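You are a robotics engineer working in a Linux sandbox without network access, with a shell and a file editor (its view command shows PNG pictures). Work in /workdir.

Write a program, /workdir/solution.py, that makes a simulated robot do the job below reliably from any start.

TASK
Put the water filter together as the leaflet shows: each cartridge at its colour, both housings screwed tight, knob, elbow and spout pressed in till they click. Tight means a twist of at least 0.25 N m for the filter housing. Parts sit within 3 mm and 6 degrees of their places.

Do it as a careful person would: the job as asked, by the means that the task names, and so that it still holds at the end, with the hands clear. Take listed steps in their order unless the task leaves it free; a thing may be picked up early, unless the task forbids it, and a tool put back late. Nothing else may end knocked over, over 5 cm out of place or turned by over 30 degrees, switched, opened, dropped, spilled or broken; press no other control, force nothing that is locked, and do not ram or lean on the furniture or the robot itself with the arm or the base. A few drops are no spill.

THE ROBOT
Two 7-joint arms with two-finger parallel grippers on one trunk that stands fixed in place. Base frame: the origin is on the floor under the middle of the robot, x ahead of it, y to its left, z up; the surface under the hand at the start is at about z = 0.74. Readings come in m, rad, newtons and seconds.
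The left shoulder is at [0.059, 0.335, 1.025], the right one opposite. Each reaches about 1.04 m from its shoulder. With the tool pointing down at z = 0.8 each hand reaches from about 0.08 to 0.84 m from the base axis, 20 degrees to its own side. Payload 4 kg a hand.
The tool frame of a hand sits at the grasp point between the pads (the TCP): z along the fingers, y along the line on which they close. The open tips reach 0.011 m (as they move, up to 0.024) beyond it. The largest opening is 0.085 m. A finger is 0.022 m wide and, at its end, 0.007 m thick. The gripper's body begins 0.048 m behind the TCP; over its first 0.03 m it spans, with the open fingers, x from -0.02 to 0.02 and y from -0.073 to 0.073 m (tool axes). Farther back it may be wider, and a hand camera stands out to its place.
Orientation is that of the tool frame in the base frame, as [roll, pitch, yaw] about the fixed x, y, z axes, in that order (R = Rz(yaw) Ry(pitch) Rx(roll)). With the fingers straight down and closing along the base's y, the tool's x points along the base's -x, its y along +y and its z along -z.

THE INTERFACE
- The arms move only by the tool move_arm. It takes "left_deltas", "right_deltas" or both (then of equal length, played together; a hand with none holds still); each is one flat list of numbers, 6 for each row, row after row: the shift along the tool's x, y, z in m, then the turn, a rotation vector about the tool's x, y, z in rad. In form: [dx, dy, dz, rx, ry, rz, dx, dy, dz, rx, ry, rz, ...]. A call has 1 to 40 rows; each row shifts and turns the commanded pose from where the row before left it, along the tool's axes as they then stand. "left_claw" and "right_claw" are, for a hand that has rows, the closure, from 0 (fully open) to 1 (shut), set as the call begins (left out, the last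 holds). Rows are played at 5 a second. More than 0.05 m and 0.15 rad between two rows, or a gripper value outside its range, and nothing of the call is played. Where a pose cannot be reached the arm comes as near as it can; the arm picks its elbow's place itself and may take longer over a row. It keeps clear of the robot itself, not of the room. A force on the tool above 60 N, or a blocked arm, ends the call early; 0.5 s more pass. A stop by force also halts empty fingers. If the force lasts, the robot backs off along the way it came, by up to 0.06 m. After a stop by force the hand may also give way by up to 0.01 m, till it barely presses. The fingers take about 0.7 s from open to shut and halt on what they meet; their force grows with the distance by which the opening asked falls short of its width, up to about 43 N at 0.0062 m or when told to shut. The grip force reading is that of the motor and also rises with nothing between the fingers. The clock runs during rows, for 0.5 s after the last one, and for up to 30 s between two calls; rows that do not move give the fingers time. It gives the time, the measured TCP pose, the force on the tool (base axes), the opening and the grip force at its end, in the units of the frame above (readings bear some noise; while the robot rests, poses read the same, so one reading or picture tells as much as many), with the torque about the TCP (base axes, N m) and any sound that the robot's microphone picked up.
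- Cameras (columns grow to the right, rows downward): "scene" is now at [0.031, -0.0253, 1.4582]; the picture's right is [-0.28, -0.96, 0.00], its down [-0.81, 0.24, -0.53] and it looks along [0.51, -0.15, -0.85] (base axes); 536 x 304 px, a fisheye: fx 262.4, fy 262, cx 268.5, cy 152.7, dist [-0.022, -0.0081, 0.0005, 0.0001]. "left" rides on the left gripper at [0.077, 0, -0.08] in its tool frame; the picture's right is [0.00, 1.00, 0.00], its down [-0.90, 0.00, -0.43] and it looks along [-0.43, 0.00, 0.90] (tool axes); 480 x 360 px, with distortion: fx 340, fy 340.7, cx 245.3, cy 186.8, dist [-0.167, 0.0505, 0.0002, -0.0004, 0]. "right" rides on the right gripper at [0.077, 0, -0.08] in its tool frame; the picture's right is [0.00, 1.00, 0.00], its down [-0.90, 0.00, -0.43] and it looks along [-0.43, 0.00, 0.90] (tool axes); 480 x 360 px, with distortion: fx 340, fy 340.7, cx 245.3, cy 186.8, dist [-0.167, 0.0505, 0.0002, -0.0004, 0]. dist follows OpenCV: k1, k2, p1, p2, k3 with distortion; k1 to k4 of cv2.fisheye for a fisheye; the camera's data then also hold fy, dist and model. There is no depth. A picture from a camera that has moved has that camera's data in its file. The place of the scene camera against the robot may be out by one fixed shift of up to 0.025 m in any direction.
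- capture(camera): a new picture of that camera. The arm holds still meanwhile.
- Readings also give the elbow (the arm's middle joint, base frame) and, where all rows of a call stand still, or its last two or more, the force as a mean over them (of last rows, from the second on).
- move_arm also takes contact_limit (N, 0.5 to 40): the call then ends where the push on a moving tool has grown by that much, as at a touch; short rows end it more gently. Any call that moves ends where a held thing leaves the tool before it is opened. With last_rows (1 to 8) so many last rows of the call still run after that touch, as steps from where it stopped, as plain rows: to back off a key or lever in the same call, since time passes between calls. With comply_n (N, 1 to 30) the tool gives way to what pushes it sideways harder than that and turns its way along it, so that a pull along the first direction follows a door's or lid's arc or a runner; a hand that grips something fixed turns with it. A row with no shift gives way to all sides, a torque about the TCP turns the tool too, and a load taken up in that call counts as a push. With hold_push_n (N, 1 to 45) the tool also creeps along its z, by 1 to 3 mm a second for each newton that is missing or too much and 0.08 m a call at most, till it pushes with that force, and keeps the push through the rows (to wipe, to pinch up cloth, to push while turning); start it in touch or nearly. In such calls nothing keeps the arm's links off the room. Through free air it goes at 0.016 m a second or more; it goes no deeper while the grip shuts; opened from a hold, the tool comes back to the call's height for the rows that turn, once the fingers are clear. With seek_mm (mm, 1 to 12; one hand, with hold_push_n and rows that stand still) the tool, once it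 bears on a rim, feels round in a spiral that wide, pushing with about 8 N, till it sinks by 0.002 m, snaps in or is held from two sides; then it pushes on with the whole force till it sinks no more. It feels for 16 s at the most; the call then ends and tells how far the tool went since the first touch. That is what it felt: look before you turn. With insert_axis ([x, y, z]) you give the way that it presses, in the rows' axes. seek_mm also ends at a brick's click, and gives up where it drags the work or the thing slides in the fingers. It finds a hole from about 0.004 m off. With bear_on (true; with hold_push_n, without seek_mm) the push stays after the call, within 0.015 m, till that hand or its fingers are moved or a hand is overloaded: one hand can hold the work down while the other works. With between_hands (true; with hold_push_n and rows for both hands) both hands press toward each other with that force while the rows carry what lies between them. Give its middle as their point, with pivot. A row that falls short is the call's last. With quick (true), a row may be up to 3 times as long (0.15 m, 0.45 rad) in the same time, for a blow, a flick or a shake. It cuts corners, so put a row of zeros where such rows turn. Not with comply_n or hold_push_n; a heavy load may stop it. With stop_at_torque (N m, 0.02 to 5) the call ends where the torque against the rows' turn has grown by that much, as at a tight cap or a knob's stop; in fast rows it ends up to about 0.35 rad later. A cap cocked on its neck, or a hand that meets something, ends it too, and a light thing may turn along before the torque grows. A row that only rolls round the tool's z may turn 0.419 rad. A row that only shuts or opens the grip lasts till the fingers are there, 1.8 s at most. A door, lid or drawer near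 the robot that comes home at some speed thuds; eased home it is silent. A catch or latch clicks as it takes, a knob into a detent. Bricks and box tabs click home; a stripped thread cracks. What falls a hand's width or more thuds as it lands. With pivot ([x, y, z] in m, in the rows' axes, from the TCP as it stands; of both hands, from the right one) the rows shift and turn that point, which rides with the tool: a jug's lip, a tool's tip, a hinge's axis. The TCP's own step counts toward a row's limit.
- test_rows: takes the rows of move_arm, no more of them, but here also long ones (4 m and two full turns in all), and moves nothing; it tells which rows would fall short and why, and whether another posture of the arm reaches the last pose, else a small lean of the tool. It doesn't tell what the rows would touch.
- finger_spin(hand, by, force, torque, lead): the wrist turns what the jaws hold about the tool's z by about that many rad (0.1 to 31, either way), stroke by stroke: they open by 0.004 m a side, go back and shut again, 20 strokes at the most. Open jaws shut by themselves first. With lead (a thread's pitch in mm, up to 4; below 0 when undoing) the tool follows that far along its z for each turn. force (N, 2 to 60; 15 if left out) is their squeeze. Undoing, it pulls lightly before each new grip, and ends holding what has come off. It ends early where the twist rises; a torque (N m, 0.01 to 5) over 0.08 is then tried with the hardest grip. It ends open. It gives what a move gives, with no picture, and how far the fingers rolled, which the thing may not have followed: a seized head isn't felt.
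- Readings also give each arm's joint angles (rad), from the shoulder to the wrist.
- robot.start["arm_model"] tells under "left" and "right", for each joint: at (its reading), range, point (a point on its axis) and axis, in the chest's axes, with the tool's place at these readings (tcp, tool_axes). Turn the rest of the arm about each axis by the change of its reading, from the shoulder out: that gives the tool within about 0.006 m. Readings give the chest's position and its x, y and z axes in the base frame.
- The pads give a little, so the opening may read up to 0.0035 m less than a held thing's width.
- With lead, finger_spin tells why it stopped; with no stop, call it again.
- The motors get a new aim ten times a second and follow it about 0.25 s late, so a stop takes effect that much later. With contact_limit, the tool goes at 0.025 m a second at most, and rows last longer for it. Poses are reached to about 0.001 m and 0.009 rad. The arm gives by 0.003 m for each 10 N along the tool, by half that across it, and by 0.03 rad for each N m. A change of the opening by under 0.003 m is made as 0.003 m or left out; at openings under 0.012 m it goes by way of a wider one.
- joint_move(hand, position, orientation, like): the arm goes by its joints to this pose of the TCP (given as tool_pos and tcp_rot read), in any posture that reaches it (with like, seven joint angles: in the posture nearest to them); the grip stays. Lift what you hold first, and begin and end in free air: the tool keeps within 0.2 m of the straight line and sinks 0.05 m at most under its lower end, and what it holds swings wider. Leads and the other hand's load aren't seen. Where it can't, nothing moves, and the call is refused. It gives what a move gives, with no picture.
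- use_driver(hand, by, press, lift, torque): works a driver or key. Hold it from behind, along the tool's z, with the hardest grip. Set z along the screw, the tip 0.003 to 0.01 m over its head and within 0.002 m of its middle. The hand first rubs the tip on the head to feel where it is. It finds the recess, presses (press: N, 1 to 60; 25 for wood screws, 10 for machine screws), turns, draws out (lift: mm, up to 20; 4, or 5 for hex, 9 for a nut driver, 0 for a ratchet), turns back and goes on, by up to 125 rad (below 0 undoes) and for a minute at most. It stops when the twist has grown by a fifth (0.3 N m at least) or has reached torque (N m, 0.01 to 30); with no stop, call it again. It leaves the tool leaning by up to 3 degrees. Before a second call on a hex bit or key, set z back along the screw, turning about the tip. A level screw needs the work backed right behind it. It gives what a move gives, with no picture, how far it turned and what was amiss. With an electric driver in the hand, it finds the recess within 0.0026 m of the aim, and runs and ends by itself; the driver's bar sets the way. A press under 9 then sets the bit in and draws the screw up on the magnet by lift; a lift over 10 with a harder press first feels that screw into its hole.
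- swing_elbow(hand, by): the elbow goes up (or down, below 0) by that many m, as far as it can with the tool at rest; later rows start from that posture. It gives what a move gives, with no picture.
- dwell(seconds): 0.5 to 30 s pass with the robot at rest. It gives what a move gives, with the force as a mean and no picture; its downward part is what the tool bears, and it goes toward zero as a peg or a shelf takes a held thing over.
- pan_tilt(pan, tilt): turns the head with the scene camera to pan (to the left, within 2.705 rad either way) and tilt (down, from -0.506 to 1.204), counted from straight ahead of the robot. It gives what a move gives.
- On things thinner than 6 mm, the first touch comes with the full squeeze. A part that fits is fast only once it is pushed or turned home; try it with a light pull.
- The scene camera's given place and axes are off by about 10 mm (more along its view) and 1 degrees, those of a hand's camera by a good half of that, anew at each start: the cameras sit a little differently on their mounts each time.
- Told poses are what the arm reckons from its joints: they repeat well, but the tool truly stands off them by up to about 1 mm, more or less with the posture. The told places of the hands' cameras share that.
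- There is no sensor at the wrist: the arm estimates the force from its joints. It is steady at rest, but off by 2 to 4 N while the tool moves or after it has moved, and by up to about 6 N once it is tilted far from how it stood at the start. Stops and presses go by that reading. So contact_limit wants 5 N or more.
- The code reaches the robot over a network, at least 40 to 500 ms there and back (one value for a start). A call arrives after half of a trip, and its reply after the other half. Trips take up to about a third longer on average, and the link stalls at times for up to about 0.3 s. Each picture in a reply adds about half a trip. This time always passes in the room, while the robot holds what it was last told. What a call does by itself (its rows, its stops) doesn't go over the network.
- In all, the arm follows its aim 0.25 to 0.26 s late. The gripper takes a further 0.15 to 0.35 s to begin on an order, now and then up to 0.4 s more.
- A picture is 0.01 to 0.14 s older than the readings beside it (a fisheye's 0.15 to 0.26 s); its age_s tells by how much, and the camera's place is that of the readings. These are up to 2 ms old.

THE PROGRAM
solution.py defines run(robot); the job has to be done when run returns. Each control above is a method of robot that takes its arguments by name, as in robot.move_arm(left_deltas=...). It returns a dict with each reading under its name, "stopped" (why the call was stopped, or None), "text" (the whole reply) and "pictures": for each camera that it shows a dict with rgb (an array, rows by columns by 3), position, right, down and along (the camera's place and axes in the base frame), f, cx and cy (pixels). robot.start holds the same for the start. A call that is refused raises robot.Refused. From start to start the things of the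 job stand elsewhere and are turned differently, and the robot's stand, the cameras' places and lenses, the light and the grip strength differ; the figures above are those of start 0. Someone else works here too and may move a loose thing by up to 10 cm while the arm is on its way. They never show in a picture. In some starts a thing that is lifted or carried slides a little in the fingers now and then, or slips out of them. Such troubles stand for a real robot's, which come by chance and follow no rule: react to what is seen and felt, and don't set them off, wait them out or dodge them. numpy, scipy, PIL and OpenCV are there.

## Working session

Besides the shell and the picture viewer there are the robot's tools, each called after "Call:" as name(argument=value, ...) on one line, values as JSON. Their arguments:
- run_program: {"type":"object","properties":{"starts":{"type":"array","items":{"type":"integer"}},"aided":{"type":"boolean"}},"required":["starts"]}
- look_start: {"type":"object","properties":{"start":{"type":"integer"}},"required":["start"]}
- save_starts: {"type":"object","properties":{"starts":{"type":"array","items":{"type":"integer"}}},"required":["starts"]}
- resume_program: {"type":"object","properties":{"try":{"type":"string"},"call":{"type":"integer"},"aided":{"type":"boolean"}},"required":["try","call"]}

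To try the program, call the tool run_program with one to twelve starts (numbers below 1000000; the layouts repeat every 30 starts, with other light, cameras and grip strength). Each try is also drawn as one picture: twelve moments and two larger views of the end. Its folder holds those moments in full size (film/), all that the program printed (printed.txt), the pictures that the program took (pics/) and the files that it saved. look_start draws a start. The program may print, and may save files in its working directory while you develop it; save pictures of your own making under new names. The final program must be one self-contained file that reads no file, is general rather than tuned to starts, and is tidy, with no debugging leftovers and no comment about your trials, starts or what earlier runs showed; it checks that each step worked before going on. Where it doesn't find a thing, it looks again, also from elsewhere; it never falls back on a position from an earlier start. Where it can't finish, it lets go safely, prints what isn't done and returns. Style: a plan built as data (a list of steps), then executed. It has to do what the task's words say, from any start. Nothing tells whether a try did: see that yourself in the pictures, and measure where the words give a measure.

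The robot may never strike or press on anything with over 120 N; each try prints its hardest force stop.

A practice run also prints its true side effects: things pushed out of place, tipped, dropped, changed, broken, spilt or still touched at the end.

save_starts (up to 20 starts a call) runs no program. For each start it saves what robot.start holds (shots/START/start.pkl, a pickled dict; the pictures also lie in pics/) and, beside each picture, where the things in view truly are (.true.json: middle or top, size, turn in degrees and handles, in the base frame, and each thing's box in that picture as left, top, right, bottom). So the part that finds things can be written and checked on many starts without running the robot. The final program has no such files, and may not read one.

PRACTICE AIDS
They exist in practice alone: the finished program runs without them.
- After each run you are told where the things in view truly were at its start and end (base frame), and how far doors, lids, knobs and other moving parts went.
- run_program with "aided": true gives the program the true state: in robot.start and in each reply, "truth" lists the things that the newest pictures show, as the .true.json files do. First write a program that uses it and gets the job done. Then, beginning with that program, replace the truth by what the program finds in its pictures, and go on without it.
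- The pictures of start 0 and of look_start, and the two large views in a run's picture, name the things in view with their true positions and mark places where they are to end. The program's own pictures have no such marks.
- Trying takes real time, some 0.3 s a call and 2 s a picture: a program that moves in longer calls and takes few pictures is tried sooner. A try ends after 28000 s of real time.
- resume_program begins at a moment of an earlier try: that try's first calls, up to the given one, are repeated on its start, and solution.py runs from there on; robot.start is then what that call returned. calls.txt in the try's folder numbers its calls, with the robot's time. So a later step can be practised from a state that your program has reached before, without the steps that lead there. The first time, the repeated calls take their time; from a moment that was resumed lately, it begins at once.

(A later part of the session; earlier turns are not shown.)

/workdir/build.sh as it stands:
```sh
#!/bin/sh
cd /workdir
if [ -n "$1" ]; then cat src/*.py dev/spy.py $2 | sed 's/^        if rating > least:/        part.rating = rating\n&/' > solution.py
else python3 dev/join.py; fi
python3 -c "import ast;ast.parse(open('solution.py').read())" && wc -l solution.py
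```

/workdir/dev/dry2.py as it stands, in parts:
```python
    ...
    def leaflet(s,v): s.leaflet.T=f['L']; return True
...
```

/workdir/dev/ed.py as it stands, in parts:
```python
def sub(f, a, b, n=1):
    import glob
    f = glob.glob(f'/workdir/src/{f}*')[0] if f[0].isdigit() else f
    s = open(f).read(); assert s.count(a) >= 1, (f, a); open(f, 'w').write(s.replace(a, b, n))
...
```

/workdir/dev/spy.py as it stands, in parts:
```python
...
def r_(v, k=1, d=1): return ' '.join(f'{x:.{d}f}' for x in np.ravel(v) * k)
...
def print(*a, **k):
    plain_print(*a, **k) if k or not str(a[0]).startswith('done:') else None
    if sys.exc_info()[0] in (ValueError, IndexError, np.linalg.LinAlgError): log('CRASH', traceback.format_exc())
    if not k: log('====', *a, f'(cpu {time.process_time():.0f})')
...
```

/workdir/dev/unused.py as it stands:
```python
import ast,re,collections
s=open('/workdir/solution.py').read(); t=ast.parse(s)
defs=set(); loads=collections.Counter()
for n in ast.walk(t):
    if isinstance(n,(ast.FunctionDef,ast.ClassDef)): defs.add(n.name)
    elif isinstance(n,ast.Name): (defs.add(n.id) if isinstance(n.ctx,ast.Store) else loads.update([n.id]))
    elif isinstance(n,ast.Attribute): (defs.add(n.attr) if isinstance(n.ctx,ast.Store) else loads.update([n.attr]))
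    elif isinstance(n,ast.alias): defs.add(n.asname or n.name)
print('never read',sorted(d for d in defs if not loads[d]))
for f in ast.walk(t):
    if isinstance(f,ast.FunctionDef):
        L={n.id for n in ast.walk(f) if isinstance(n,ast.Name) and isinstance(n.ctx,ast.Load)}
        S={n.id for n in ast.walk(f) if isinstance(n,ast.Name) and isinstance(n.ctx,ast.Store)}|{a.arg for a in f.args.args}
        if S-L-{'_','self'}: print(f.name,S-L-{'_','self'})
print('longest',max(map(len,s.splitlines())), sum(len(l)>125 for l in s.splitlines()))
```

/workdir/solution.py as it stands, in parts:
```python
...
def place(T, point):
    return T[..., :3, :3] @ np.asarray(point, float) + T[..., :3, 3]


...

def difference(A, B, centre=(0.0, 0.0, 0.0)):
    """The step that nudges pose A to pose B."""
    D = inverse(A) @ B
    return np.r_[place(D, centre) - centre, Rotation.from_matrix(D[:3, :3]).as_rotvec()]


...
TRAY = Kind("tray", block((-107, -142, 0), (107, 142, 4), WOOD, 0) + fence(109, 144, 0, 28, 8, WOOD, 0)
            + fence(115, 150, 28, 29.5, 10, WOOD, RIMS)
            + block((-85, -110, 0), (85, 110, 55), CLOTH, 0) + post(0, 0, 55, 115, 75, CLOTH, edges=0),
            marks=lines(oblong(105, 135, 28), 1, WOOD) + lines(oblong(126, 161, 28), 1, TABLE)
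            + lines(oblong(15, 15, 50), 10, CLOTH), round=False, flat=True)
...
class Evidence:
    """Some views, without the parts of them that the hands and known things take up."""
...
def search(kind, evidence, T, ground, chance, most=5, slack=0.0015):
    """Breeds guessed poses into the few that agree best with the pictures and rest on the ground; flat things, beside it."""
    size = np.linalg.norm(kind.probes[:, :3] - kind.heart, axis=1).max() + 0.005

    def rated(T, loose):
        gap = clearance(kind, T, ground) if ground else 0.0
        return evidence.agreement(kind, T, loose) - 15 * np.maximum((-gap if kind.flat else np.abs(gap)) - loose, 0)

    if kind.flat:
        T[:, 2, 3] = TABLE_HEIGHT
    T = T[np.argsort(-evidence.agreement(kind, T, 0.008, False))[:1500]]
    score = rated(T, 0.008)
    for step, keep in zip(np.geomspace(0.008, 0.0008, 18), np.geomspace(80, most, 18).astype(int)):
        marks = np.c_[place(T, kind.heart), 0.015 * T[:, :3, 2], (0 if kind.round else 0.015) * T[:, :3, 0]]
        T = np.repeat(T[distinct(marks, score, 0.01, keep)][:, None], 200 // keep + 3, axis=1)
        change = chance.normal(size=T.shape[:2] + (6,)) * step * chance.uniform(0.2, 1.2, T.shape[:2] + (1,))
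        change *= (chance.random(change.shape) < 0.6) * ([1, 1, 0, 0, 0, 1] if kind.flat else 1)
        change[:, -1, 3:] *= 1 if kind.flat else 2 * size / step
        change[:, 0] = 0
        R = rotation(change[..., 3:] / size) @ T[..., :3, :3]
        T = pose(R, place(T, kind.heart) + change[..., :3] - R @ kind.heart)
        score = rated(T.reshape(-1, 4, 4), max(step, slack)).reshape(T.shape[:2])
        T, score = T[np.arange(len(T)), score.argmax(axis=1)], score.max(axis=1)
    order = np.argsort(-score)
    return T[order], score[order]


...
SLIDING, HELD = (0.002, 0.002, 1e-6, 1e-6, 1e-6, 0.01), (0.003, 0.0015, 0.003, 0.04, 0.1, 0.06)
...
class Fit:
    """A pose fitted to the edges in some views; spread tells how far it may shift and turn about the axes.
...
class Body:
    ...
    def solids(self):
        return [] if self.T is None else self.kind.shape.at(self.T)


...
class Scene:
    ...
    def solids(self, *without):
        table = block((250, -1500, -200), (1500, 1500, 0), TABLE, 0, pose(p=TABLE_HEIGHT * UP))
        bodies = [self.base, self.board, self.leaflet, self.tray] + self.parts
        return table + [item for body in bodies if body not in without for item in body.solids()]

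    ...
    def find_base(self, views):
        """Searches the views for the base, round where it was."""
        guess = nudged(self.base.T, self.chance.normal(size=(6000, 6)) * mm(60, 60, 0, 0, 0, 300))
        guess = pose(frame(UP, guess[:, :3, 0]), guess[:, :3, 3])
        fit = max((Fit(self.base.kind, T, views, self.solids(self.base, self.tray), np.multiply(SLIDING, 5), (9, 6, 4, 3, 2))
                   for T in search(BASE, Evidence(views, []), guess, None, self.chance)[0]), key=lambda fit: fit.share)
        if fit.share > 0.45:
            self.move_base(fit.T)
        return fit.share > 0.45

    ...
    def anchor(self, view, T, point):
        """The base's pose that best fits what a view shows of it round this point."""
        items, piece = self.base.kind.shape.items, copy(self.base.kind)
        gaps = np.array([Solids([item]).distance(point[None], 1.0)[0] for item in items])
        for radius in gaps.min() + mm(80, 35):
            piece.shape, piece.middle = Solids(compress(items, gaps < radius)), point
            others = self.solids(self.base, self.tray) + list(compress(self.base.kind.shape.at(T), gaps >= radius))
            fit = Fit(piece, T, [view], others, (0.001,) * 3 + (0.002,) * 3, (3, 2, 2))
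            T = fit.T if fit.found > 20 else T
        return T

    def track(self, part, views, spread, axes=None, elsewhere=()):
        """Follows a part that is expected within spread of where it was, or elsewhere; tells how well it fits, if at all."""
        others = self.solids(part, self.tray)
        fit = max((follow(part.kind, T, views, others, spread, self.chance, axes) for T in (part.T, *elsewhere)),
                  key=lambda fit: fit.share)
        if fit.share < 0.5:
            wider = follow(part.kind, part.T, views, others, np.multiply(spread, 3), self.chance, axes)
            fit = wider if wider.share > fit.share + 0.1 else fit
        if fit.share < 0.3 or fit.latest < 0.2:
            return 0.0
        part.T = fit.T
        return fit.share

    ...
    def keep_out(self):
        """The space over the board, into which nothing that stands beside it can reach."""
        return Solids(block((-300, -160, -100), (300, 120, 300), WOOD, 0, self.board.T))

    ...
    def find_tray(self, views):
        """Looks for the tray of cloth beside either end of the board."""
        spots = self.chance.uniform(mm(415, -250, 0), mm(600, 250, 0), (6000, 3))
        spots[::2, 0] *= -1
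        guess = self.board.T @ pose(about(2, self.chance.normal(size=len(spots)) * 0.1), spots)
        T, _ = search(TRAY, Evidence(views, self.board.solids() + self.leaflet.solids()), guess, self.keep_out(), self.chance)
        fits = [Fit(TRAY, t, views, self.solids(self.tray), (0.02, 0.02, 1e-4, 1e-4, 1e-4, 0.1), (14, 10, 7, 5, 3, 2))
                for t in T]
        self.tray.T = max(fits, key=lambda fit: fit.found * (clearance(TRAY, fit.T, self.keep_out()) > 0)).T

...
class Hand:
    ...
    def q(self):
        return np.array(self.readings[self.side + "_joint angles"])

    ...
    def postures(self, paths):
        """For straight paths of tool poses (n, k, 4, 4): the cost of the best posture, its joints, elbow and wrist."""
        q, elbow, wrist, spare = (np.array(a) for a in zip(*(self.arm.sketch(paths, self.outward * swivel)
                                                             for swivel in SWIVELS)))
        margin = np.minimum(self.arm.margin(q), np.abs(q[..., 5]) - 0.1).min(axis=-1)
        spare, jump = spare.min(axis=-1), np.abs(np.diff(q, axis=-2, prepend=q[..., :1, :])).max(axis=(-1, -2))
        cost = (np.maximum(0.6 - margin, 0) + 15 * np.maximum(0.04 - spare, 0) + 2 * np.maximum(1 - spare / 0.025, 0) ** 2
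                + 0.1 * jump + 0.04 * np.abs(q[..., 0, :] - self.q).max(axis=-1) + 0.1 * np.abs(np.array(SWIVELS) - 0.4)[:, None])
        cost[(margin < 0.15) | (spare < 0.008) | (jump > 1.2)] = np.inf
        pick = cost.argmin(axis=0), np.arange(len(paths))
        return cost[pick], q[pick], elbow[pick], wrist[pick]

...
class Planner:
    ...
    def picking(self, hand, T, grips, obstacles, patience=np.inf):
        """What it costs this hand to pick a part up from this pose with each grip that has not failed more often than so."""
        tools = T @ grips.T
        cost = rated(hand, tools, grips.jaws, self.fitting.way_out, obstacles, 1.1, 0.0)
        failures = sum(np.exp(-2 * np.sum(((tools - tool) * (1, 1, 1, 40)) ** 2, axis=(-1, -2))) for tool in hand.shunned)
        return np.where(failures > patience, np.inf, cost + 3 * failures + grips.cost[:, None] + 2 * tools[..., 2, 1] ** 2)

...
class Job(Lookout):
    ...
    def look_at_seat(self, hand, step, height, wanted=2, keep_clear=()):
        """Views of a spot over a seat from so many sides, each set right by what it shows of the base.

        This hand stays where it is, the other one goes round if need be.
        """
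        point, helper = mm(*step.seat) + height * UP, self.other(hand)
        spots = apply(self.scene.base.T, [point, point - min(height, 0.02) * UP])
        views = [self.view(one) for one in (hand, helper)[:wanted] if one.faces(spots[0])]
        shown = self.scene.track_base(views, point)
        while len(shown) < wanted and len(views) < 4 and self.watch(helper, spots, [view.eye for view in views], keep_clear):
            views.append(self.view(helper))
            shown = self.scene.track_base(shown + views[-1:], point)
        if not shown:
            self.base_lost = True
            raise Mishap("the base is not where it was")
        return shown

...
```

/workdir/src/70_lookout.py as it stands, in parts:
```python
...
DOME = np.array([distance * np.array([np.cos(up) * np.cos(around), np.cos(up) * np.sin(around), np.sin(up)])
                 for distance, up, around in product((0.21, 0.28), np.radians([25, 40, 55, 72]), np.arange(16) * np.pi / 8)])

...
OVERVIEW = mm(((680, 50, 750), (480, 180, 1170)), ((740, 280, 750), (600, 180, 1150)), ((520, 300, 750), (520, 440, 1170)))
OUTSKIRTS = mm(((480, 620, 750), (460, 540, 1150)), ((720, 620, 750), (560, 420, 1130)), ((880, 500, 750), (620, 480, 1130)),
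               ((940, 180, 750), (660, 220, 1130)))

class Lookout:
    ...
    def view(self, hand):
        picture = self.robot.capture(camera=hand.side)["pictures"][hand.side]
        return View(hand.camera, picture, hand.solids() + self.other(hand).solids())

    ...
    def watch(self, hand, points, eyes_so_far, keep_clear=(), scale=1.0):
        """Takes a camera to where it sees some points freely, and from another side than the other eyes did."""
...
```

```bash
cd /workdir/dev; export OMP_NUM_THREADS=1 OPENBLAS_NUM_THREADS=1; python3 - <<'EOF'
from ed import *
sub('10','''def difference(A, B, centre=(0.0, 0.0, 0.0)):''','''def difference(A, B):''')
sub('10','np.r_[place(D, centre) - centre, Rot','np.r_[D[:3, 3], Rot')
sub('55','"""Breeds guessed poses into the few that agree best with the pictures and rest on the ground; flat things, beside it."""',
 '"""Breeds guessed poses into a few that agree with the pictures and rest on the ground; flat things, beside it."""')
sub('57','''        fit = max((Fit(self.base.kind, T, views, self.solids(self.base, self.tray), np.multiply(SLIDING, 5), (9, 6, 4, 3, 2))
''','''        others = self.solids(self.base, self.tray)
        fit = max((Fit(self.base.kind, T, views, others, np.multiply(SLIDING, 5), (9, 6, 4, 3, 2))
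''')
sub('57','"""Follows a part that is expected within spread of where it was, or elsewhere; tells how well it fits, if at all."""',
 '"""Follows a part that is expected within spread of where it was, or elsewhere; tells how well it fits, or 0."""')
sub('57','''        T, _ = search(TRAY, Evidence(views, self.board.solids() + self.leaflet.solids()), guess, self.keep_out(), self.chance)
''','''        evidence = Evidence(views, self.board.solids() + self.leaflet.solids())
        T, _ = search(TRAY, evidence, guess, self.keep_out(), self.chance)
''')
sub('60','''np.abs(q[..., 0, :] - self.q).max(axis=-1) + 0.1 * np.abs(np''','''np.abs(q[..., 0, :] - self.q).max(axis=-1)
                + 0.1 * np.abs(np''')
sub('62','"""What it costs this hand to pick a part up from this pose with each grip that has not failed more often than so."""',
 '"""What it costs this hand to pick a part up from this pose with each grip; patience is how often one may fail."""')
sub('70','''                 for distance, up, around in product((0.21, 0.28), np.radians([25, 40, 55, 72]), np.arange(16) * np.pi / 8)])''',
'''                 for distance in (0.21, 0.28) for up in np.radians([25, 40, 55, 72])
                 for around in np.arange(16) * np.pi / 8])''')
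sub('70','''((560, 420, 1130)), ((880'''.replace('((560','(560'),'''(560, 420, 1130)),
               ((880''')
sub('70','''(620, 480, 1130)),
               ((940''','''(620, 480, 1130)), ((940''')
sub('75','''        while len(shown) < wanted and len(views) < 4 and self.watch(helper, spots, [view.eye for view in views], keep_clear):
''','''        while len(shown) < wanted and len(views) < 4:
            if not self.watch(helper, spots, [view.eye for view in views], keep_clear):
                break
''')
EOF
cd ..; sed -n 3,13p src/70_lookout.py; ./build.sh dev; cd dev; python3 dry2.py 3 8 2>&1 | tail; python3 c25.py; cd ..; ./build.sh; python3 dev/unused.py; rm -rf /tmp/src_025; cp -r src /tmp/src_025; cp solution.py /tmp/solution_025.py
```

```text
LEEWAY = mm((0, 0, 0), (-50, 0, 0), (-100, 0, 0), (0, 50, 0), (0, -50, 0), (0, 0, 40), (-60, 0, 40), (50, 0, 0),
            (-150, 0, 40))
DOME = np.array([distance * np.array([np.cos(up) * np.cos(around), np.cos(up) * np.sin(around), np.sin(up)])
                 for distance in (0.21, 0.28) for up in np.radians([25, 40, 55, 72])
                 for around in np.arange(16) * np.pi / 8])

# Pairs of a target and an eye for the left hand's camera; the right one's are their mirror images.
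OVERVIEW = mm(((680, 50, 750), (480, 180, 1170)), ((740, 280, 750), (600, 180, 1150)), ((520, 300, 750), (520, 440, 1170)))
OUTSKIRTS = mm(((480, 620, 750), (460, 540, 1150)), ((720, 620, 750), (560, 420, 1130)),
               ((880, 500, 750), (620, 480, 1130)), ((940, 180, 750), (660, 220, 1130)))

2391 solution.py
8 true_up looked
end 900.3 calls 439 pics 129 cpu 43
8 t 900 calls 310
3 true_up looked
end 854.6 calls 438 pics 129 cpu 46
3 t 855 calls 309
024:276 25 [67. 45.] dist 0.5 blue 10 rgb [ 66 110 179]
024:276 26 [222. 103.] dist 0.44 blue 10 rgb [ 62 105 170]
024:276 27 [314. 217.] dist 0.43 blue 7 rgb [ 53  93 152]
all [-0. -0.  1.]
  box 0.13 [-0. -0.  1.] 2.0
024:289 52 [96. 90.] dist 0.55 blue 3 rgb [ 44  70 112]
024:289 55 [222. 105.] dist 0.47 blue 1 rgb [56 69 92]
024:289 56 [331. 200.] dist 0.42 blue 2 rgb [ 47  68 101]
all [5. 6. 0.]
  box 0.13 [5. 6. 0.] 1.9
2313 solution.py
never read ['_', '__init__', 'run']
longest 124 0
```

Call:
run_program(starts=[300,301,302,303,304,305,306,307,308,309], aided=false)

```text
start 300: the program ran to its end; ended at 1874 s after 735 calls; force stops 0; side effects: none; picture: runs/025_start300/film.png
truly, at the start (base frame, m): sealing ring middle [0.551, 0.265, 0.761], turned -90.0 degrees; pleated cartridge middle [0.636, 0.18, 0.798], turned -90.0 degrees; centring ring middle [0.715, 0.182, 0.756], turned -145.0 degrees; sealing ring middle [0.551, 0.18, 0.761], turned -90.0 degrees; resin cartridge middle [0.7, 0.266, 0.798], turned 177.0 degrees; centring ring middle [0.47, 0.261, 0.744], turned 160.0 degrees; filter housing middle [0.765, -0.171, 0.777], turned 170.0 degrees; filter housing middle [0.736, -0.255, 0.777], turned -123.0 degrees; swan neck spout middle [0.626, -0.2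, 0.817], turned -90.0 degrees; inlet elbow middle [0.571, -0.169, 0.76], turned 39.0 degrees; valve knob middle [0.489, -0.262, 0.756], turned -42.0 degrees; filter base middle [0.661, 0.01, 0.784], turned -90.0 degrees; filter parts board middle [0.641, 0.01, 0.754], turned -90.0 degrees
truly, at the end (base frame, m): pleated cartridge middle [0.674, 0.055, 0.844], turned -62.0 degrees; centring ring middle [0.674, -0.035, 0.884], turned 179.0 degrees; resin cartridge middle [0.674, -0.034, 0.844], turned 171.0 degrees; centring ring middle [0.675, 0.055, 0.884], turned 50.0 degrees; filter housing middle [0.674, 0.055, 0.844], turned 110.0 degrees; filter housing middle [0.674, -0.035, 0.844], turned 93.0 degrees; swan neck spout middle [0.682, -0.116, 0.85], turned -89.0 degrees; inlet elbow middle [0.674, 0.123, 0.808], turned -90.0 degrees; valve knob middle [0.634, -0.095, 0.8], turned 154.0 degrees
done: sealing ring round the white boss
done: sealing ring round the orange boss
done: pleated cartridge on the white boss
done: resin cartridge on the orange boss
centring ring on the pleated cartridge: the centring ring is not where it was
done: centring ring on the pleated cartridge
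done: centring ring on the resin cartridge
done: housing screwed over the pleated cartridge
done: housing screwed over the resin cartridge
done: knob clicked onto the valve
done: spout clicked into the chrome port
done: elbow clicked into the blue port

start 301: the program ran to its end; ended at 1584 s after 720 calls; force stops 0; side effects: none; picture: runs/025_start301/film.png
truly, at the start (base frame, m): sealing ring middle [0.749, -0.315, 0.761], turned 90.0 degrees; pleated cartridge middle [0.685, -0.251, 0.798], turned -35.0 degrees; centring ring middle [0.552, -0.106, 0.756], turned 78.0 degrees; sealing ring middle [0.749, -0.23, 0.761], turned 90.0 degrees; resin cartridge middle [0.59, -0.397, 0.783], turned 164.0 degrees; centring ring middle [0.824, -0.286, 0.744], turned 0.0 degrees; filter housing middle [0.574, 0.115, 0.808], turned 90.0 degrees; filter housing middle [0.503, 0.222, 0.773], turned -144.0 degrees; swan neck spout middle [0.674, 0.15, 0.817], turned 90.0 degrees; inlet elbow middle [0.809, 0.136, 0.754], turned -162.0 degrees; water filter leaflet middle [0.394, -0.06, 0.873], turned 90.0 degrees; teal t-shirt middle [0.543, -0.529, 0.776], its own corners (two of the hem, then the upper outer ends) [[0.539, -0.449, 0.745], [0.547, -0.522, 0.745], [0.445, -0.578, 0.745], [0.62, -0.474, 0.745]], the middle of its top edge [0.52, -0.613, 0.749], 21% lying open; filter base middle [0.639, -0.06, 0.784], turned 90.0 degrees; ironing tray middle [0.534, -0.525, 0.755], turned 180.0 degrees; filter parts board middle [0.659, -0.06, 0.754], turned 90.0 degrees; toothbrush parts board middle [0.444, -0.21, 0.589], turned 90.0 degrees
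truly, at the end (base frame, m): sealing ring middle [0.628, -0.104, 0.786], turned 148.0 degrees; pleated cartridge middle [0.627, -0.104, 0.844], turned -16.0 degrees; centring ring middle [0.629, -0.014, 0.884], turned 87.0 degrees; sealing ring middle [0.628, -0.014, 0.786], turned 148.0 degrees; resin cartridge middle [0.628, -0.014, 0.844], turned -150.0 degrees; centring ring middle [0.628, -0.103, 0.884], turned -7.0 degrees; filter housing middle [0.628, -0.104, 0.844], turned 55.0 degrees; filter housing middle [0.628, -0.014, 0.844], turned 18.0 degrees; swan neck spout middle [0.62, 0.067, 0.85], turned 90.0 degrees; inlet elbow middle [0.627, -0.172, 0.808], turned 91.0 degrees; teal t-shirt middle [0.543, -0.529, 0.776], its own corners (two of the hem, then the upper outer ends) [[0.539, -0.449, 0.745], [0.547, -0.522, 0.745], [0.445, -0.578, 0.745], [0.62, -0.474, 0.745]], the middle of its top edge [0.52, -0.613, 0.749], 21% lying open; ironing tray middle [0.534, -0.525, 0.755], turned 180.0 degrees
done: sealing ring round the white boss
done: sealing ring round the orange boss
done: pleated cartridge on the white boss
done: resin cartridge on the orange boss
done: centring ring on the pleated cartridge
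done: centring ring on the resin cartridge
done: housing screwed over the pleated cartridge
done: housing screwed over the resin cartridge
done: knob clicked onto the valve
spout clicked into the chrome port: the right hand closed to 17 mm, not to 8 mm
done: spout clicked into the chrome port
elbow clicked into the blue port: the left hand closed to 0 mm, not to 42 mm
done: elbow clicked into the blue port

start 302: the program ran to its end; ended at 1427 s after 677 calls; force stops 0; side effects: none; picture: runs/025_start302/film.png
truly, at the start (base frame, m): sealing ring middle [0.749, -0.365, 0.761], turned 90.0 degrees; pleated cartridge middle [0.621, -0.343, 0.798], turned 93.0 degrees; centring ring middle [0.537, -0.355, 0.756], turned 57.0 degrees; sealing ring middle [0.749, -0.28, 0.761], turned 90.0 degrees; resin cartridge middle [0.662, -0.406, 0.798], turned 94.0 degrees; centring ring middle [0.751, -0.21, 0.756], turned -22.0 degrees; filter housing middle [0.603, 0.078, 0.777], turned -157.0 degrees; filter housing middle [0.51, 0.156, 0.775], turned 112.0 degrees; swan neck spout middle [0.674, 0.1, 0.817], turned 90.0 degrees; inlet elbow middle [0.801, 0.063, 0.757], turned 119.0 degrees; valve knob middle [0.776, 0.148, 0.762], turned 3.0 degrees; water filter leaflet middle [0.394, -0.11, 0.873], turned 90.0 degrees; filter base middle [0.639, -0.11, 0.784], turned 90.0 degrees; filter parts board middle [0.659, -0.11, 0.754], turned 90.0 degrees; teal t-shirt middle [0.543, -0.578, 0.776], its own corners (two of the hem, then the upper outer ends) [[0.539, -0.499, 0.745], [0.547, -0.571, 0.745], [0.445, -0.627, 0.745], [0.62, -0.523, 0.745]], the middle of its top edge [0.52, -0.662, 0.749], 21% lying open; ironing tray middle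 [0.534, -0.575, 0.755], turned 180.0 degrees
truly, at the end (base frame, m): sealing ring middle [0.628, -0.155, 0.786], turned 132.0 degrees; pleated cartridge middle [0.628, -0.155, 0.844], turned 106.0 degrees; centring ring middle [0.628, -0.155, 0.884], turned 54.0 degrees; sealing ring middle [0.628, -0.065, 0.786], turned 93.0 degrees; resin cartridge middle [0.628, -0.065, 0.844], turned 97.0 degrees; centring ring middle [0.628, -0.065, 0.884], turned 5.0 degrees; filter housing middle [0.628, -0.155, 0.844], turned -165.0 degrees; filter housing middle [0.628, -0.065, 0.844], turned 1.0 degrees; swan neck spout middle [0.621, 0.016, 0.85], turned 90.0 degrees; inlet elbow middle [0.628, -0.223, 0.808], turned 89.0 degrees; teal t-shirt middle [0.543, -0.578, 0.776], its own corners (two of the hem, then the upper outer ends) [[0.539, -0.499, 0.745], [0.547, -0.571, 0.745], [0.445, -0.627, 0.745], [0.62, -0.523, 0.745]], the middle of its top edge [0.52, -0.662, 0.749], 21% lying open; ironing tray middle [0.534, -0.575, 0.755], turned 180.0 degrees
done: sealing ring round the white boss
done: sealing ring round the orange boss
done: pleated cartridge on the white boss
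done: resin cartridge on the orange boss
done: centring ring on the pleated cartridge
done: centring ring on the resin cartridge
done: housing screwed over the pleated cartridge
done: housing screwed over the resin cartridge
done: knob clicked onto the valve
done: spout clicked into the chrome port
elbow clicked into the blue port: the inlet elbow is not where it was
elbow clicked into the blue port: the left hand met something on its way to the inlet elbow
done: elbow clicked into the blue port

start 303: the program ran to its end; ended at 1450 s after 669 calls; force stops 0; side effects: none; picture: runs/025_start303/film.png
truly, at the start (base frame, m): sealing ring middle [0.749, -0.315, 0.761], turned 90.0 degrees; pleated cartridge middle [0.64, -0.257, 0.798], turned 2.0 degrees; centring ring middle [0.533, -0.264, 0.756], turned -25.0 degrees; sealing ring middle [0.749, -0.23, 0.761], turned 90.0 degrees; resin cartridge middle [0.68, -0.397, 0.781], turned 165.0 degrees; centring ring middle [0.867, -0.191, 0.744], turned 99.0 degrees; filter housing middle [0.574, 0.115, 0.808], turned 90.0 degrees; filter housing middle [0.574, 0.2, 0.808], turned 90.0 degrees; swan neck spout middle [0.674, 0.15, 0.817], turned 90.0 degrees; inlet elbow middle [0.791, 0.16, 0.755], turned 82.0 degrees; valve knob middle [0.763, 0.221, 0.762], turned -154.0 degrees; water filter leaflet middle [0.394, -0.06, 0.873], turned 90.0 degrees; filter base middle [0.639, -0.06, 0.784], turned 90.0 degrees; filter parts board middle [0.659, -0.06, 0.754], turned 90.0 degrees
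truly, at the end (base frame, m): sealing ring middle [0.627, -0.104, 0.786], turned 131.0 degrees; pleated cartridge middle [0.627, -0.104, 0.844], turned 32.0 degrees; centring ring middle [0.627, -0.103, 0.884], turned 37.0 degrees; sealing ring middle [0.627, -0.014, 0.786], turned 133.0 degrees; resin cartridge middle [0.627, -0.014, 0.844], turned -150.0 degrees; centring ring middle [0.628, -0.014, 0.884], turned 110.0 degrees; filter housing middle [0.627, -0.104, 0.844], turned 68.0 degrees; filter housing middle [0.627, -0.014, 0.844], turned 4.0 degrees; swan neck spout middle [0.621, 0.067, 0.85], turned 87.0 degrees; inlet elbow middle [0.627, -0.172, 0.808], turned 91.0 degrees; teal t-shirt middle [0.543, -0.529, 0.776], its own corners (two of the hem, then the upper outer ends) [[0.539, -0.45, 0.745], [0.547, -0.522, 0.745], [0.444, -0.578, 0.745], [0.62, -0.474, 0.745]], the middle of its top edge [0.519, -0.613, 0.749], 21% lying open; ironing tray middle [0.534, -0.526, 0.755], turned 180.0 degrees
done: sealing ring round the white boss
done: sealing ring round the orange boss
done: pleated cartridge on the white boss
done: resin cartridge on the orange boss
done: centring ring on the pleated cartridge
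centring ring on the resin cartridge: the centring ring is not where it was
done: centring ring on the resin cartridge
done: housing screwed over the pleated cartridge
done: housing screwed over the resin cartridge
done: knob clicked onto the valve
done: spout clicked into the chrome port
done: elbow clicked into the blue port

start 304: the program ran to its end; ended at 1830 s after 749 calls; force stops 0; side effects: none; picture: runs/025_start304/film.png
truly, at the start (base frame, m): sealing ring middle [0.749, -0.315, 0.761], turned 90.0 degrees; pleated cartridge middle [0.646, -0.228, 0.798], turned -177.0 degrees; centring ring middle [0.502, -0.336, 0.75], turned 90.0 degrees; sealing ring middle [0.749, -0.23, 0.761], turned 90.0 degrees; resin cartridge middle [0.641, -0.302, 0.798], turned 92.0 degrees; centring ring middle [0.537, -0.161, 0.756], turned 19.0 degrees; filter housing middle [0.596, 0.128, 0.777], turned 85.0 degrees; filter housing middle [0.562, 0.226, 0.776], turned 43.0 degrees; swan neck spout middle [0.674, 0.15, 0.817], turned 90.0 degrees; inlet elbow middle [0.754, 0.122, 0.776], turned 90.0 degrees; valve knob middle [0.823, 0.157, 0.75], turned 97.0 degrees; water filter leaflet middle [0.383, -0.051, 0.873], turned 90.0 degrees; filter base middle [0.639, -0.06, 0.784], turned 90.0 degrees; teal t-shirt middle [0.543, -0.528, 0.776], its own corners (two of the hem, then the upper outer ends) [[0.539, -0.449, 0.745], [0.547, -0.521, 0.745], [0.445, -0.577, 0.745], [0.62, -0.473, 0.745]], the middle of its top edge [0.52, -0.612, 0.749], 21% lying open; filter parts board middle [0.659, -0.06, 0.754], turned 90.0 degrees; ironing tray middle [0.534, -0.525, 0.755], turned 180.0 degrees
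truly, at the end (base frame, m): sealing ring middle [0.627, -0.104, 0.786], turned 137.0 degrees; pleated cartridge middle [0.627, -0.103, 0.844], turned -169.0 degrees; centring ring middle [0.628, -0.103, 0.884], turned 13.0 degrees; sealing ring middle [0.628, -0.014, 0.786], turned -147.0 degrees; resin cartridge middle [0.628, -0.014, 0.844], turned 86.0 degrees; centring ring middle [0.629, -0.014, 0.884], turned 72.0 degrees; filter housing middle [0.627, -0.104, 0.844], turned -17.0 degrees; filter housing middle [0.628, -0.014, 0.844], turned 7.0 degrees; swan neck spout middle [0.62, 0.068, 0.85], turned 90.0 degrees; inlet elbow middle [0.627, -0.172, 0.808], turned 89.0 degrees; teal t-shirt middle [0.543, -0.528, 0.776], its own corners (two of the hem, then the upper outer ends) [[0.539, -0.449, 0.745], [0.547, -0.521, 0.745], [0.445, -0.577, 0.745], [0.62, -0.473, 0.745]], the middle of its top edge [0.52, -0.612, 0.749], 21% lying open; ironing tray middle [0.534, -0.525, 0.755], turned 180.0 degrees
done: sealing ring round the white boss
sealing ring round the orange boss: the sealing ring is not at its seat
done: sealing ring round the orange boss
done: pleated cartridge on the white boss
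done: resin cartridge on the orange boss
done: centring ring on the pleated cartridge
centring ring on the resin cartridge: the centring ring slipped out of the fingers
done: centring ring on the resin cartridge
done: housing screwed over the pleated cartridge
done: housing screwed over the resin cartridge
done: knob clicked onto the valve
done: spout clicked into the chrome port
done: elbow clicked into the blue port

start 305: the program ran to its end; ended at 1527 s after 641 calls; force stops 0; side effects: none; picture: runs/025_start305/film.png
truly, at the start (base frame, m): sealing ring middle [0.749, -0.315, 0.761], turned 90.0 degrees; pleated cartridge middle [0.619, -0.257, 0.798], turned 99.0 degrees; centring ring middle [0.535, -0.292, 0.756], turned -166.0 degrees; sealing ring middle [0.749, -0.23, 0.761], turned 90.0 degrees; resin cartridge middle [0.641, -0.318, 0.798], turned 162.0 degrees; centring ring middle [0.742, -0.027, 0.756], turned -60.0 degrees; filter housing middle [0.574, 0.115, 0.808], turned 90.0 degrees; filter housing middle [0.486, 0.229, 0.772], turned 45.0 degrees; swan neck spout middle [0.674, 0.15, 0.817], turned 90.0 degrees; inlet elbow middle [0.717, 0.12, 0.76], turned -120.0 degrees; valve knob middle [0.775, 0.205, 0.762], turned -31.0 degrees; water filter leaflet middle [0.396, -0.067, 0.873], turned 89.0 degrees; filter base middle [0.639, -0.06, 0.784], turned 90.0 degrees; teal t-shirt middle [0.543, -0.528, 0.776], its own corners (two of the hem, then the upper outer ends) [[0.539, -0.449, 0.745], [0.547, -0.521, 0.745], [0.445, -0.577, 0.745], [0.62, -0.473, 0.745]], the middle of its top edge [0.52, -0.612, 0.749], 21% lying open; filter parts board middle [0.659, -0.06, 0.754], turned 90.0 degrees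; ironing tray middle [0.534, -0.525, 0.755], turned 180.0 degrees
truly, at the end (base frame, m): sealing ring middle [0.628, -0.105, 0.786], turned 135.0 degrees; pleated cartridge middle [0.628, -0.105, 0.844], turned 124.0 degrees; centring ring middle [0.628, -0.105, 0.884], turned 178.0 degrees; sealing ring middle [0.628, -0.015, 0.786], turned 127.0 degrees; resin cartridge middle [0.628, -0.015, 0.844], turned 152.0 degrees; centring ring middle [0.629, -0.015, 0.884], turned -25.0 degrees; filter housing middle [0.628, -0.105, 0.844], turned 75.0 degrees; filter housing middle [0.628, -0.015, 0.844], turned 35.0 degrees; swan neck spout middle [0.621, 0.066, 0.85], turned 90.0 degrees; inlet elbow middle [0.628, -0.173, 0.808], turned 92.0 degrees; teal t-shirt middle [0.543, -0.528, 0.776], its own corners (two of the hem, then the upper outer ends) [[0.539, -0.449, 0.745], [0.547, -0.521, 0.745], [0.445, -0.577, 0.745], [0.62, -0.473, 0.745]], the middle of its top edge [0.52, -0.612, 0.749], 21% lying open; ironing tray middle [0.534, -0.525, 0.755], turned 180.0 degrees
done: sealing ring round the white boss
done: sealing ring round the orange boss
done: pleated cartridge on the white boss
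done: resin cartridge on the orange boss
done: centring ring on the pleated cartridge
done: centring ring on the resin cartridge
done: housing screwed over the pleated cartridge
done: housing screwed over the resin cartridge
done: knob clicked onto the valve
done: spout clicked into the chrome port
done: elbow clicked into the blue port

start 306: the program ran to its end; ended at 1538 s after 704 calls; force stops 0; side effects: none; picture: runs/025_start306/film.png
truly, at the start (base frame, m): sealing ring middle [0.749, -0.165, 0.761], turned 90.0 degrees; pleated cartridge middle [0.664, -0.08, 0.798], turned 90.0 degrees; centring ring middle [0.499, -0.217, 0.744], turned 23.0 degrees; sealing ring middle [0.749, -0.08, 0.761], turned 90.0 degrees; resin cartridge middle [0.689, -0.133, 0.798], turned 80.0 degrees; centring ring middle [0.844, -0.195, 0.744], turned -134.0 degrees; filter housing middle [0.574, 0.265, 0.808], turned 90.0 degrees; filter housing middle [0.539, 0.346, 0.777], turned 172.0 degrees; swan neck spout middle [0.674, 0.3, 0.817], turned 90.0 degrees; inlet elbow middle [0.721, 0.259, 0.76], turned -1.0 degrees; valve knob middle [0.823, 0.365, 0.75], turned 1.0 degrees; water filter leaflet middle [0.389, 0.074, 0.873], turned 90.0 degrees; filter base middle [0.639, 0.09, 0.784], turned 90.0 degrees; teal t-shirt middle [0.543, -0.378, 0.776], its own corners (two of the hem, then the upper outer ends) [[0.539, -0.299, 0.745], [0.547, -0.371, 0.745], [0.445, -0.427, 0.745], [0.62, -0.323, 0.745]], the middle of its top edge [0.52, -0.462, 0.749], 21% lying open; ironing tray middle [0.534, -0.375, 0.755], turned 180.0 degrees; filter parts board middle [0.659, 0.09, 0.754], turned 90.0 degrees
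truly, at the end (base frame, m): sealing ring middle [0.628, 0.045, 0.786], turned 121.0 degrees; pleated cartridge middle [0.628, 0.045, 0.844], turned 117.0 degrees; centring ring middle [0.628, 0.134, 0.884], turned 99.0 degrees; sealing ring middle [0.629, 0.134, 0.786], turned 93.0 degrees; resin cartridge middle [0.628, 0.134, 0.844], turned 119.0 degrees; centring ring middle [0.628, 0.046, 0.884], turned -127.0 degrees; filter housing middle [0.628, 0.045, 0.844], turned 0.0 degrees; filter housing middle [0.628, 0.135, 0.844], turned 4.0 degrees; swan neck spout middle [0.622, 0.216, 0.85], turned 86.0 degrees; inlet elbow middle [0.628, -0.023, 0.808], turned 89.0 degrees; valve knob middle [0.669, 0.195, 0.8], turned -53.0 degrees; teal t-shirt middle [0.543, -0.378, 0.776], its own corners (two of the hem, then the upper outer ends) [[0.539, -0.299, 0.745], [0.547, -0.371, 0.745], [0.445, -0.427, 0.745], [0.62, -0.323, 0.745]], the middle of its top edge [0.52, -0.462, 0.749], 21% lying open; ironing tray middle [0.534, -0.375, 0.755], turned 180.0 degrees
done: sealing ring round the white boss
sealing ring round the orange boss: the sealing ring slipped out of the fingers
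done: sealing ring round the orange boss
done: pleated cartridge on the white boss
done: resin cartridge on the orange boss
done: centring ring on the pleated cartridge
done: centring ring on the resin cartridge
done: housing screwed over the pleated cartridge
done: housing screwed over the resin cartridge
done: knob clicked onto the valve
done: spout clicked into the chrome port
done: elbow clicked into the blue port

start 307: the program ran to its end; ended at 1777 s after 777 calls; force stops 0; side effects: none; picture: runs/025_start307/film.png
truly, at the start (base frame, m): pleated cartridge middle [0.673, -0.177, 0.798], turned 119.0 degrees; centring ring middle [0.835, -0.169, 0.744], turned 26.0 degrees; sealing ring middle [0.749, -0.13, 0.761], turned 90.0 degrees; resin cartridge middle [0.647, -0.251, 0.798], turned -87.0 degrees; centring ring middle [0.751, 0.008, 0.756], turned -50.0 degrees; filter housing middle [0.605, 0.214, 0.777], turned 60.0 degrees; filter housing middle [0.405, 0.304, 0.766], turned 19.0 degrees; swan neck spout middle [0.674, 0.25, 0.817], turned 90.0 degrees; inlet elbow middle [0.77, 0.221, 0.76], turned 9.0 degrees; valve knob middle [0.784, 0.303, 0.762], turned -91.0 degrees; water filter leaflet middle [0.398, 0.036, 0.873], turned 91.0 degrees; filter base middle [0.639, 0.04, 0.784], turned 90.0 degrees; filter parts board middle [0.659, 0.04, 0.754], turned 90.0 degrees; teal t-shirt middle [0.543, -0.428, 0.776], its own corners (two of the hem, then the upper outer ends) [[0.539, -0.349, 0.745], [0.547, -0.421, 0.745], [0.445, -0.477, 0.745], [0.62, -0.373, 0.745]], the middle of its top edge [0.52, -0.512, 0.749], 21% lying open; ironing tray middle [0.534, -0.425, 0.755], turned 180.0 degrees
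truly, at the end (base frame, m): sealing ring middle [0.628, -0.006, 0.786], turned 132.0 degrees; pleated cartridge middle [0.628, -0.005, 0.844], turned 129.0 degrees; centring ring middle [0.629, -0.005, 0.884], turned 20.0 degrees; sealing ring middle [0.628, 0.084, 0.786], turned 119.0 degrees; resin cartridge middle [0.629, 0.085, 0.844], turned -119.0 degrees; centring ring middle [0.629, 0.085, 0.884], turned -95.0 degrees; filter housing middle [0.629, 0.085, 0.844], turned 4.0 degrees; filter housing middle [0.628, -0.005, 0.844], turned 104.0 degrees; swan neck spout middle [0.621, 0.166, 0.85], turned 90.0 degrees; inlet elbow middle [0.628, -0.073, 0.808], turned 90.0 degrees; teal t-shirt middle [0.543, -0.428, 0.776], its own corners (two of the hem, then the upper outer ends) [[0.539, -0.349, 0.745], [0.547, -0.421, 0.745], [0.445, -0.477, 0.745], [0.62, -0.373, 0.745]], the middle of its top edge [0.52, -0.512, 0.749], 21% lying open; ironing tray middle [0.534, -0.425, 0.755], turned 180.0 degrees
done: sealing ring round the white boss
done: sealing ring round the orange boss
done: pleated cartridge on the white boss
done: resin cartridge on the orange boss
done: centring ring on the pleated cartridge
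done: centring ring on the resin cartridge
housing screwed over the pleated cartridge: the filter housing slipped out of the fingers
done: housing screwed over the pleated cartridge
done: housing screwed over the resin cartridge
knob clicked onto the valve: the valve knob is not where it was
done: knob clicked onto the valve
done: spout clicked into the chrome port
elbow clicked into the blue port: the inlet elbow has shifted in the fingers
elbow clicked into the blue port: the right hand closed to 0 mm, not to 15 mm
done: elbow clicked into the blue port

start 308: the program ran to its end; ended at 1409 s after 690 calls; force stops 0; side effects: none; picture: runs/025_start308/film.png
truly, at the start (base frame, m): sealing ring middle [0.601, 0.215, 0.761], turned -90.0 degrees; pleated cartridge middle [0.731, 0.137, 0.798], turned -70.0 degrees; centring ring middle [0.8, 0.237, 0.756], turned -53.0 degrees; sealing ring middle [0.601, 0.13, 0.761], turned -90.0 degrees; resin cartridge middle [0.686, 0.215, 0.798], turned -90.0 degrees; centring ring middle [0.486, -0.109, 0.744], turned 101.0 degrees; filter housing middle [0.75, -0.216, 0.777], turned -114.0 degrees; filter housing middle [0.867, -0.327, 0.772], turned -88.0 degrees; swan neck spout middle [0.676, -0.25, 0.817], turned -90.0 degrees; inlet elbow middle [0.636, -0.226, 0.76], turned -71.0 degrees; valve knob middle [0.575, -0.265, 0.762], turned -1.0 degrees
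truly, at the end (base frame, m): pleated cartridge middle [0.725, 0.005, 0.844], turned -55.0 degrees; centring ring middle [0.725, 0.005, 0.884], turned -64.0 degrees; sealing ring middle [0.725, -0.085, 0.786], turned -101.0 degrees; resin cartridge middle [0.724, -0.085, 0.844], turned -80.0 degrees; centring ring middle [0.725, -0.085, 0.884], turned 35.0 degrees; filter housing middle [0.725, 0.005, 0.844], turned 81.0 degrees; filter housing middle [0.724, -0.085, 0.844], turned 87.0 degrees; swan neck spout middle [0.732, -0.166, 0.85], turned -91.0 degrees; inlet elbow middle [0.725, 0.073, 0.808], turned -91.0 degrees; valve knob middle [0.684, -0.145, 0.8], turned -31.0 degrees
done: sealing ring round the white boss
done: sealing ring round the orange boss
done: pleated cartridge on the white boss
done: resin cartridge on the orange boss
done: centring ring on the pleated cartridge
done: centring ring on the resin cartridge
done: housing screwed over the pleated cartridge
done: housing screwed over the resin cartridge
done: knob clicked onto the valve
done: spout clicked into the chrome port
done: elbow clicked into the blue port

start 309: the program ran to its end; ended at 1674 s after 769 calls; force stops 0; side effects: none; picture: runs/025_start309/film.png
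truly, at the start (base frame, m): sealing ring middle [0.749, -0.265, 0.761], turned 90.0 degrees; pleated cartridge middle [0.673, -0.208, 0.798], turned 121.0 degrees; centring ring middle [0.498, -0.307, 0.744], turned -129.0 degrees; sealing ring middle [0.749, -0.18, 0.761], turned 90.0 degrees; resin cartridge middle [0.637, -0.271, 0.798], turned 69.0 degrees; centring ring middle [0.77, -0.078, 0.756], turned 143.0 degrees; filter housing middle [0.565, 0.165, 0.777], turned -97.0 degrees; filter housing middle [0.583, 0.284, 0.777], turned 83.0 degrees; swan neck spout middle [0.674, 0.2, 0.817], turned 90.0 degrees; inlet elbow middle [0.725, 0.21, 0.76], turned 155.0 degrees; valve knob middle [0.776, 0.277, 0.762], turned -62.0 degrees; water filter leaflet middle [0.38, -0.018, 0.873], turned 90.0 degrees; teal t-shirt middle [0.543, -0.478, 0.776], its own corners (two of the hem, then the upper outer ends) [[0.539, -0.399, 0.745], [0.547, -0.471, 0.745], [0.445, -0.527, 0.745], [0.62, -0.423, 0.745]], the middle of its top edge [0.52, -0.562, 0.749], 21% lying open; filter base middle [0.639, -0.01, 0.784], turned 90.0 degrees; ironing tray middle [0.534, -0.475, 0.755], turned 180.0 degrees; filter parts board middle [0.659, -0.01, 0.754], turned 90.0 degrees
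truly, at the end (base frame, m): sealing ring middle [0.627, -0.055, 0.786], turned 138.0 degrees; pleated cartridge middle [0.628, -0.054, 0.844], turned 137.0 degrees; centring ring middle [0.629, 0.035, 0.884], turned 137.0 degrees; sealing ring middle [0.627, 0.035, 0.786], turned 127.0 degrees; resin cartridge middle [0.628, 0.035, 0.844], turned 49.0 degrees; centring ring middle [0.628, -0.055, 0.884], turned -180.0 degrees; filter housing middle [0.628, -0.055, 0.844], turned -165.0 degrees; filter housing middle [0.628, 0.035, 0.844], turned 23.0 degrees; swan neck spout middle [0.62, 0.117, 0.85], turned 90.0 degrees; inlet elbow middle [0.628, -0.123, 0.808], turned 91.0 degrees; valve knob middle [0.668, 0.095, 0.8], turned -85.0 degrees; teal t-shirt middle [0.543, -0.478, 0.776], its own corners (two of the hem, then the upper outer ends) [[0.539, -0.399, 0.745], [0.547, -0.471, 0.745], [0.445, -0.527, 0.745], [0.62, -0.423, 0.745]], the middle of its top edge [0.52, -0.562, 0.749], 21% lying open; ironing tray middle [0.534, -0.475, 0.755], turned 180.0 degrees
done: sealing ring round the white boss
done: sealing ring round the orange boss
done: pleated cartridge on the white boss
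done: resin cartridge on the orange boss
done: centring ring on the pleated cartridge
centring ring on the resin cartridge: the left arm was stopped: stopped (right hand): the held thing left the tool; the commanded pose is now the measured one
centring ring on the resin cartridge: the centring ring slipped out of the fingers
centring ring on the resin cartridge: the left hand closed to 0 mm, not to 42 mm
done: centring ring on the resin cartridge
done: housing screwed over the pleated cartridge
done: housing screwed over the resin cartridge
done: knob clicked onto the valve
done: spout clicked into the chrome port
done: elbow clicked into the blue port
```

```bash
cd /workdir; ls runs/025_start301 runs/025_start301/film; ls runs/025_start301/pics | tail -8; tail -5 runs/025_start301/calls.txt; python3 -c "
from PIL import Image; print(Image.open('runs/025_start301/film.png').size)"
```

```text
runs/025_start301:
calls.txt
film
film.png
pics
printed.txt
solution.py

runs/025_start301/film:
00_0s.png
01_61s.png
02_95s.png
03_184s.png
04_266s.png
05_395s.png
06_496s.png
07_681s.png
08_947s.png
09_1242s.png
10_1381s.png
11_1584s.png
748_left.json
748_left.png
753_right.json
753_right.png
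768_right.json
768_right.png
770_left.json
770_left.png
716 1567.0 s joint_move
717 1567.1 s capture
718 1579.3 s joint_move
719 1581.8 s joint_move
720 1584.3 s joint_move
(1280, 1000)
```

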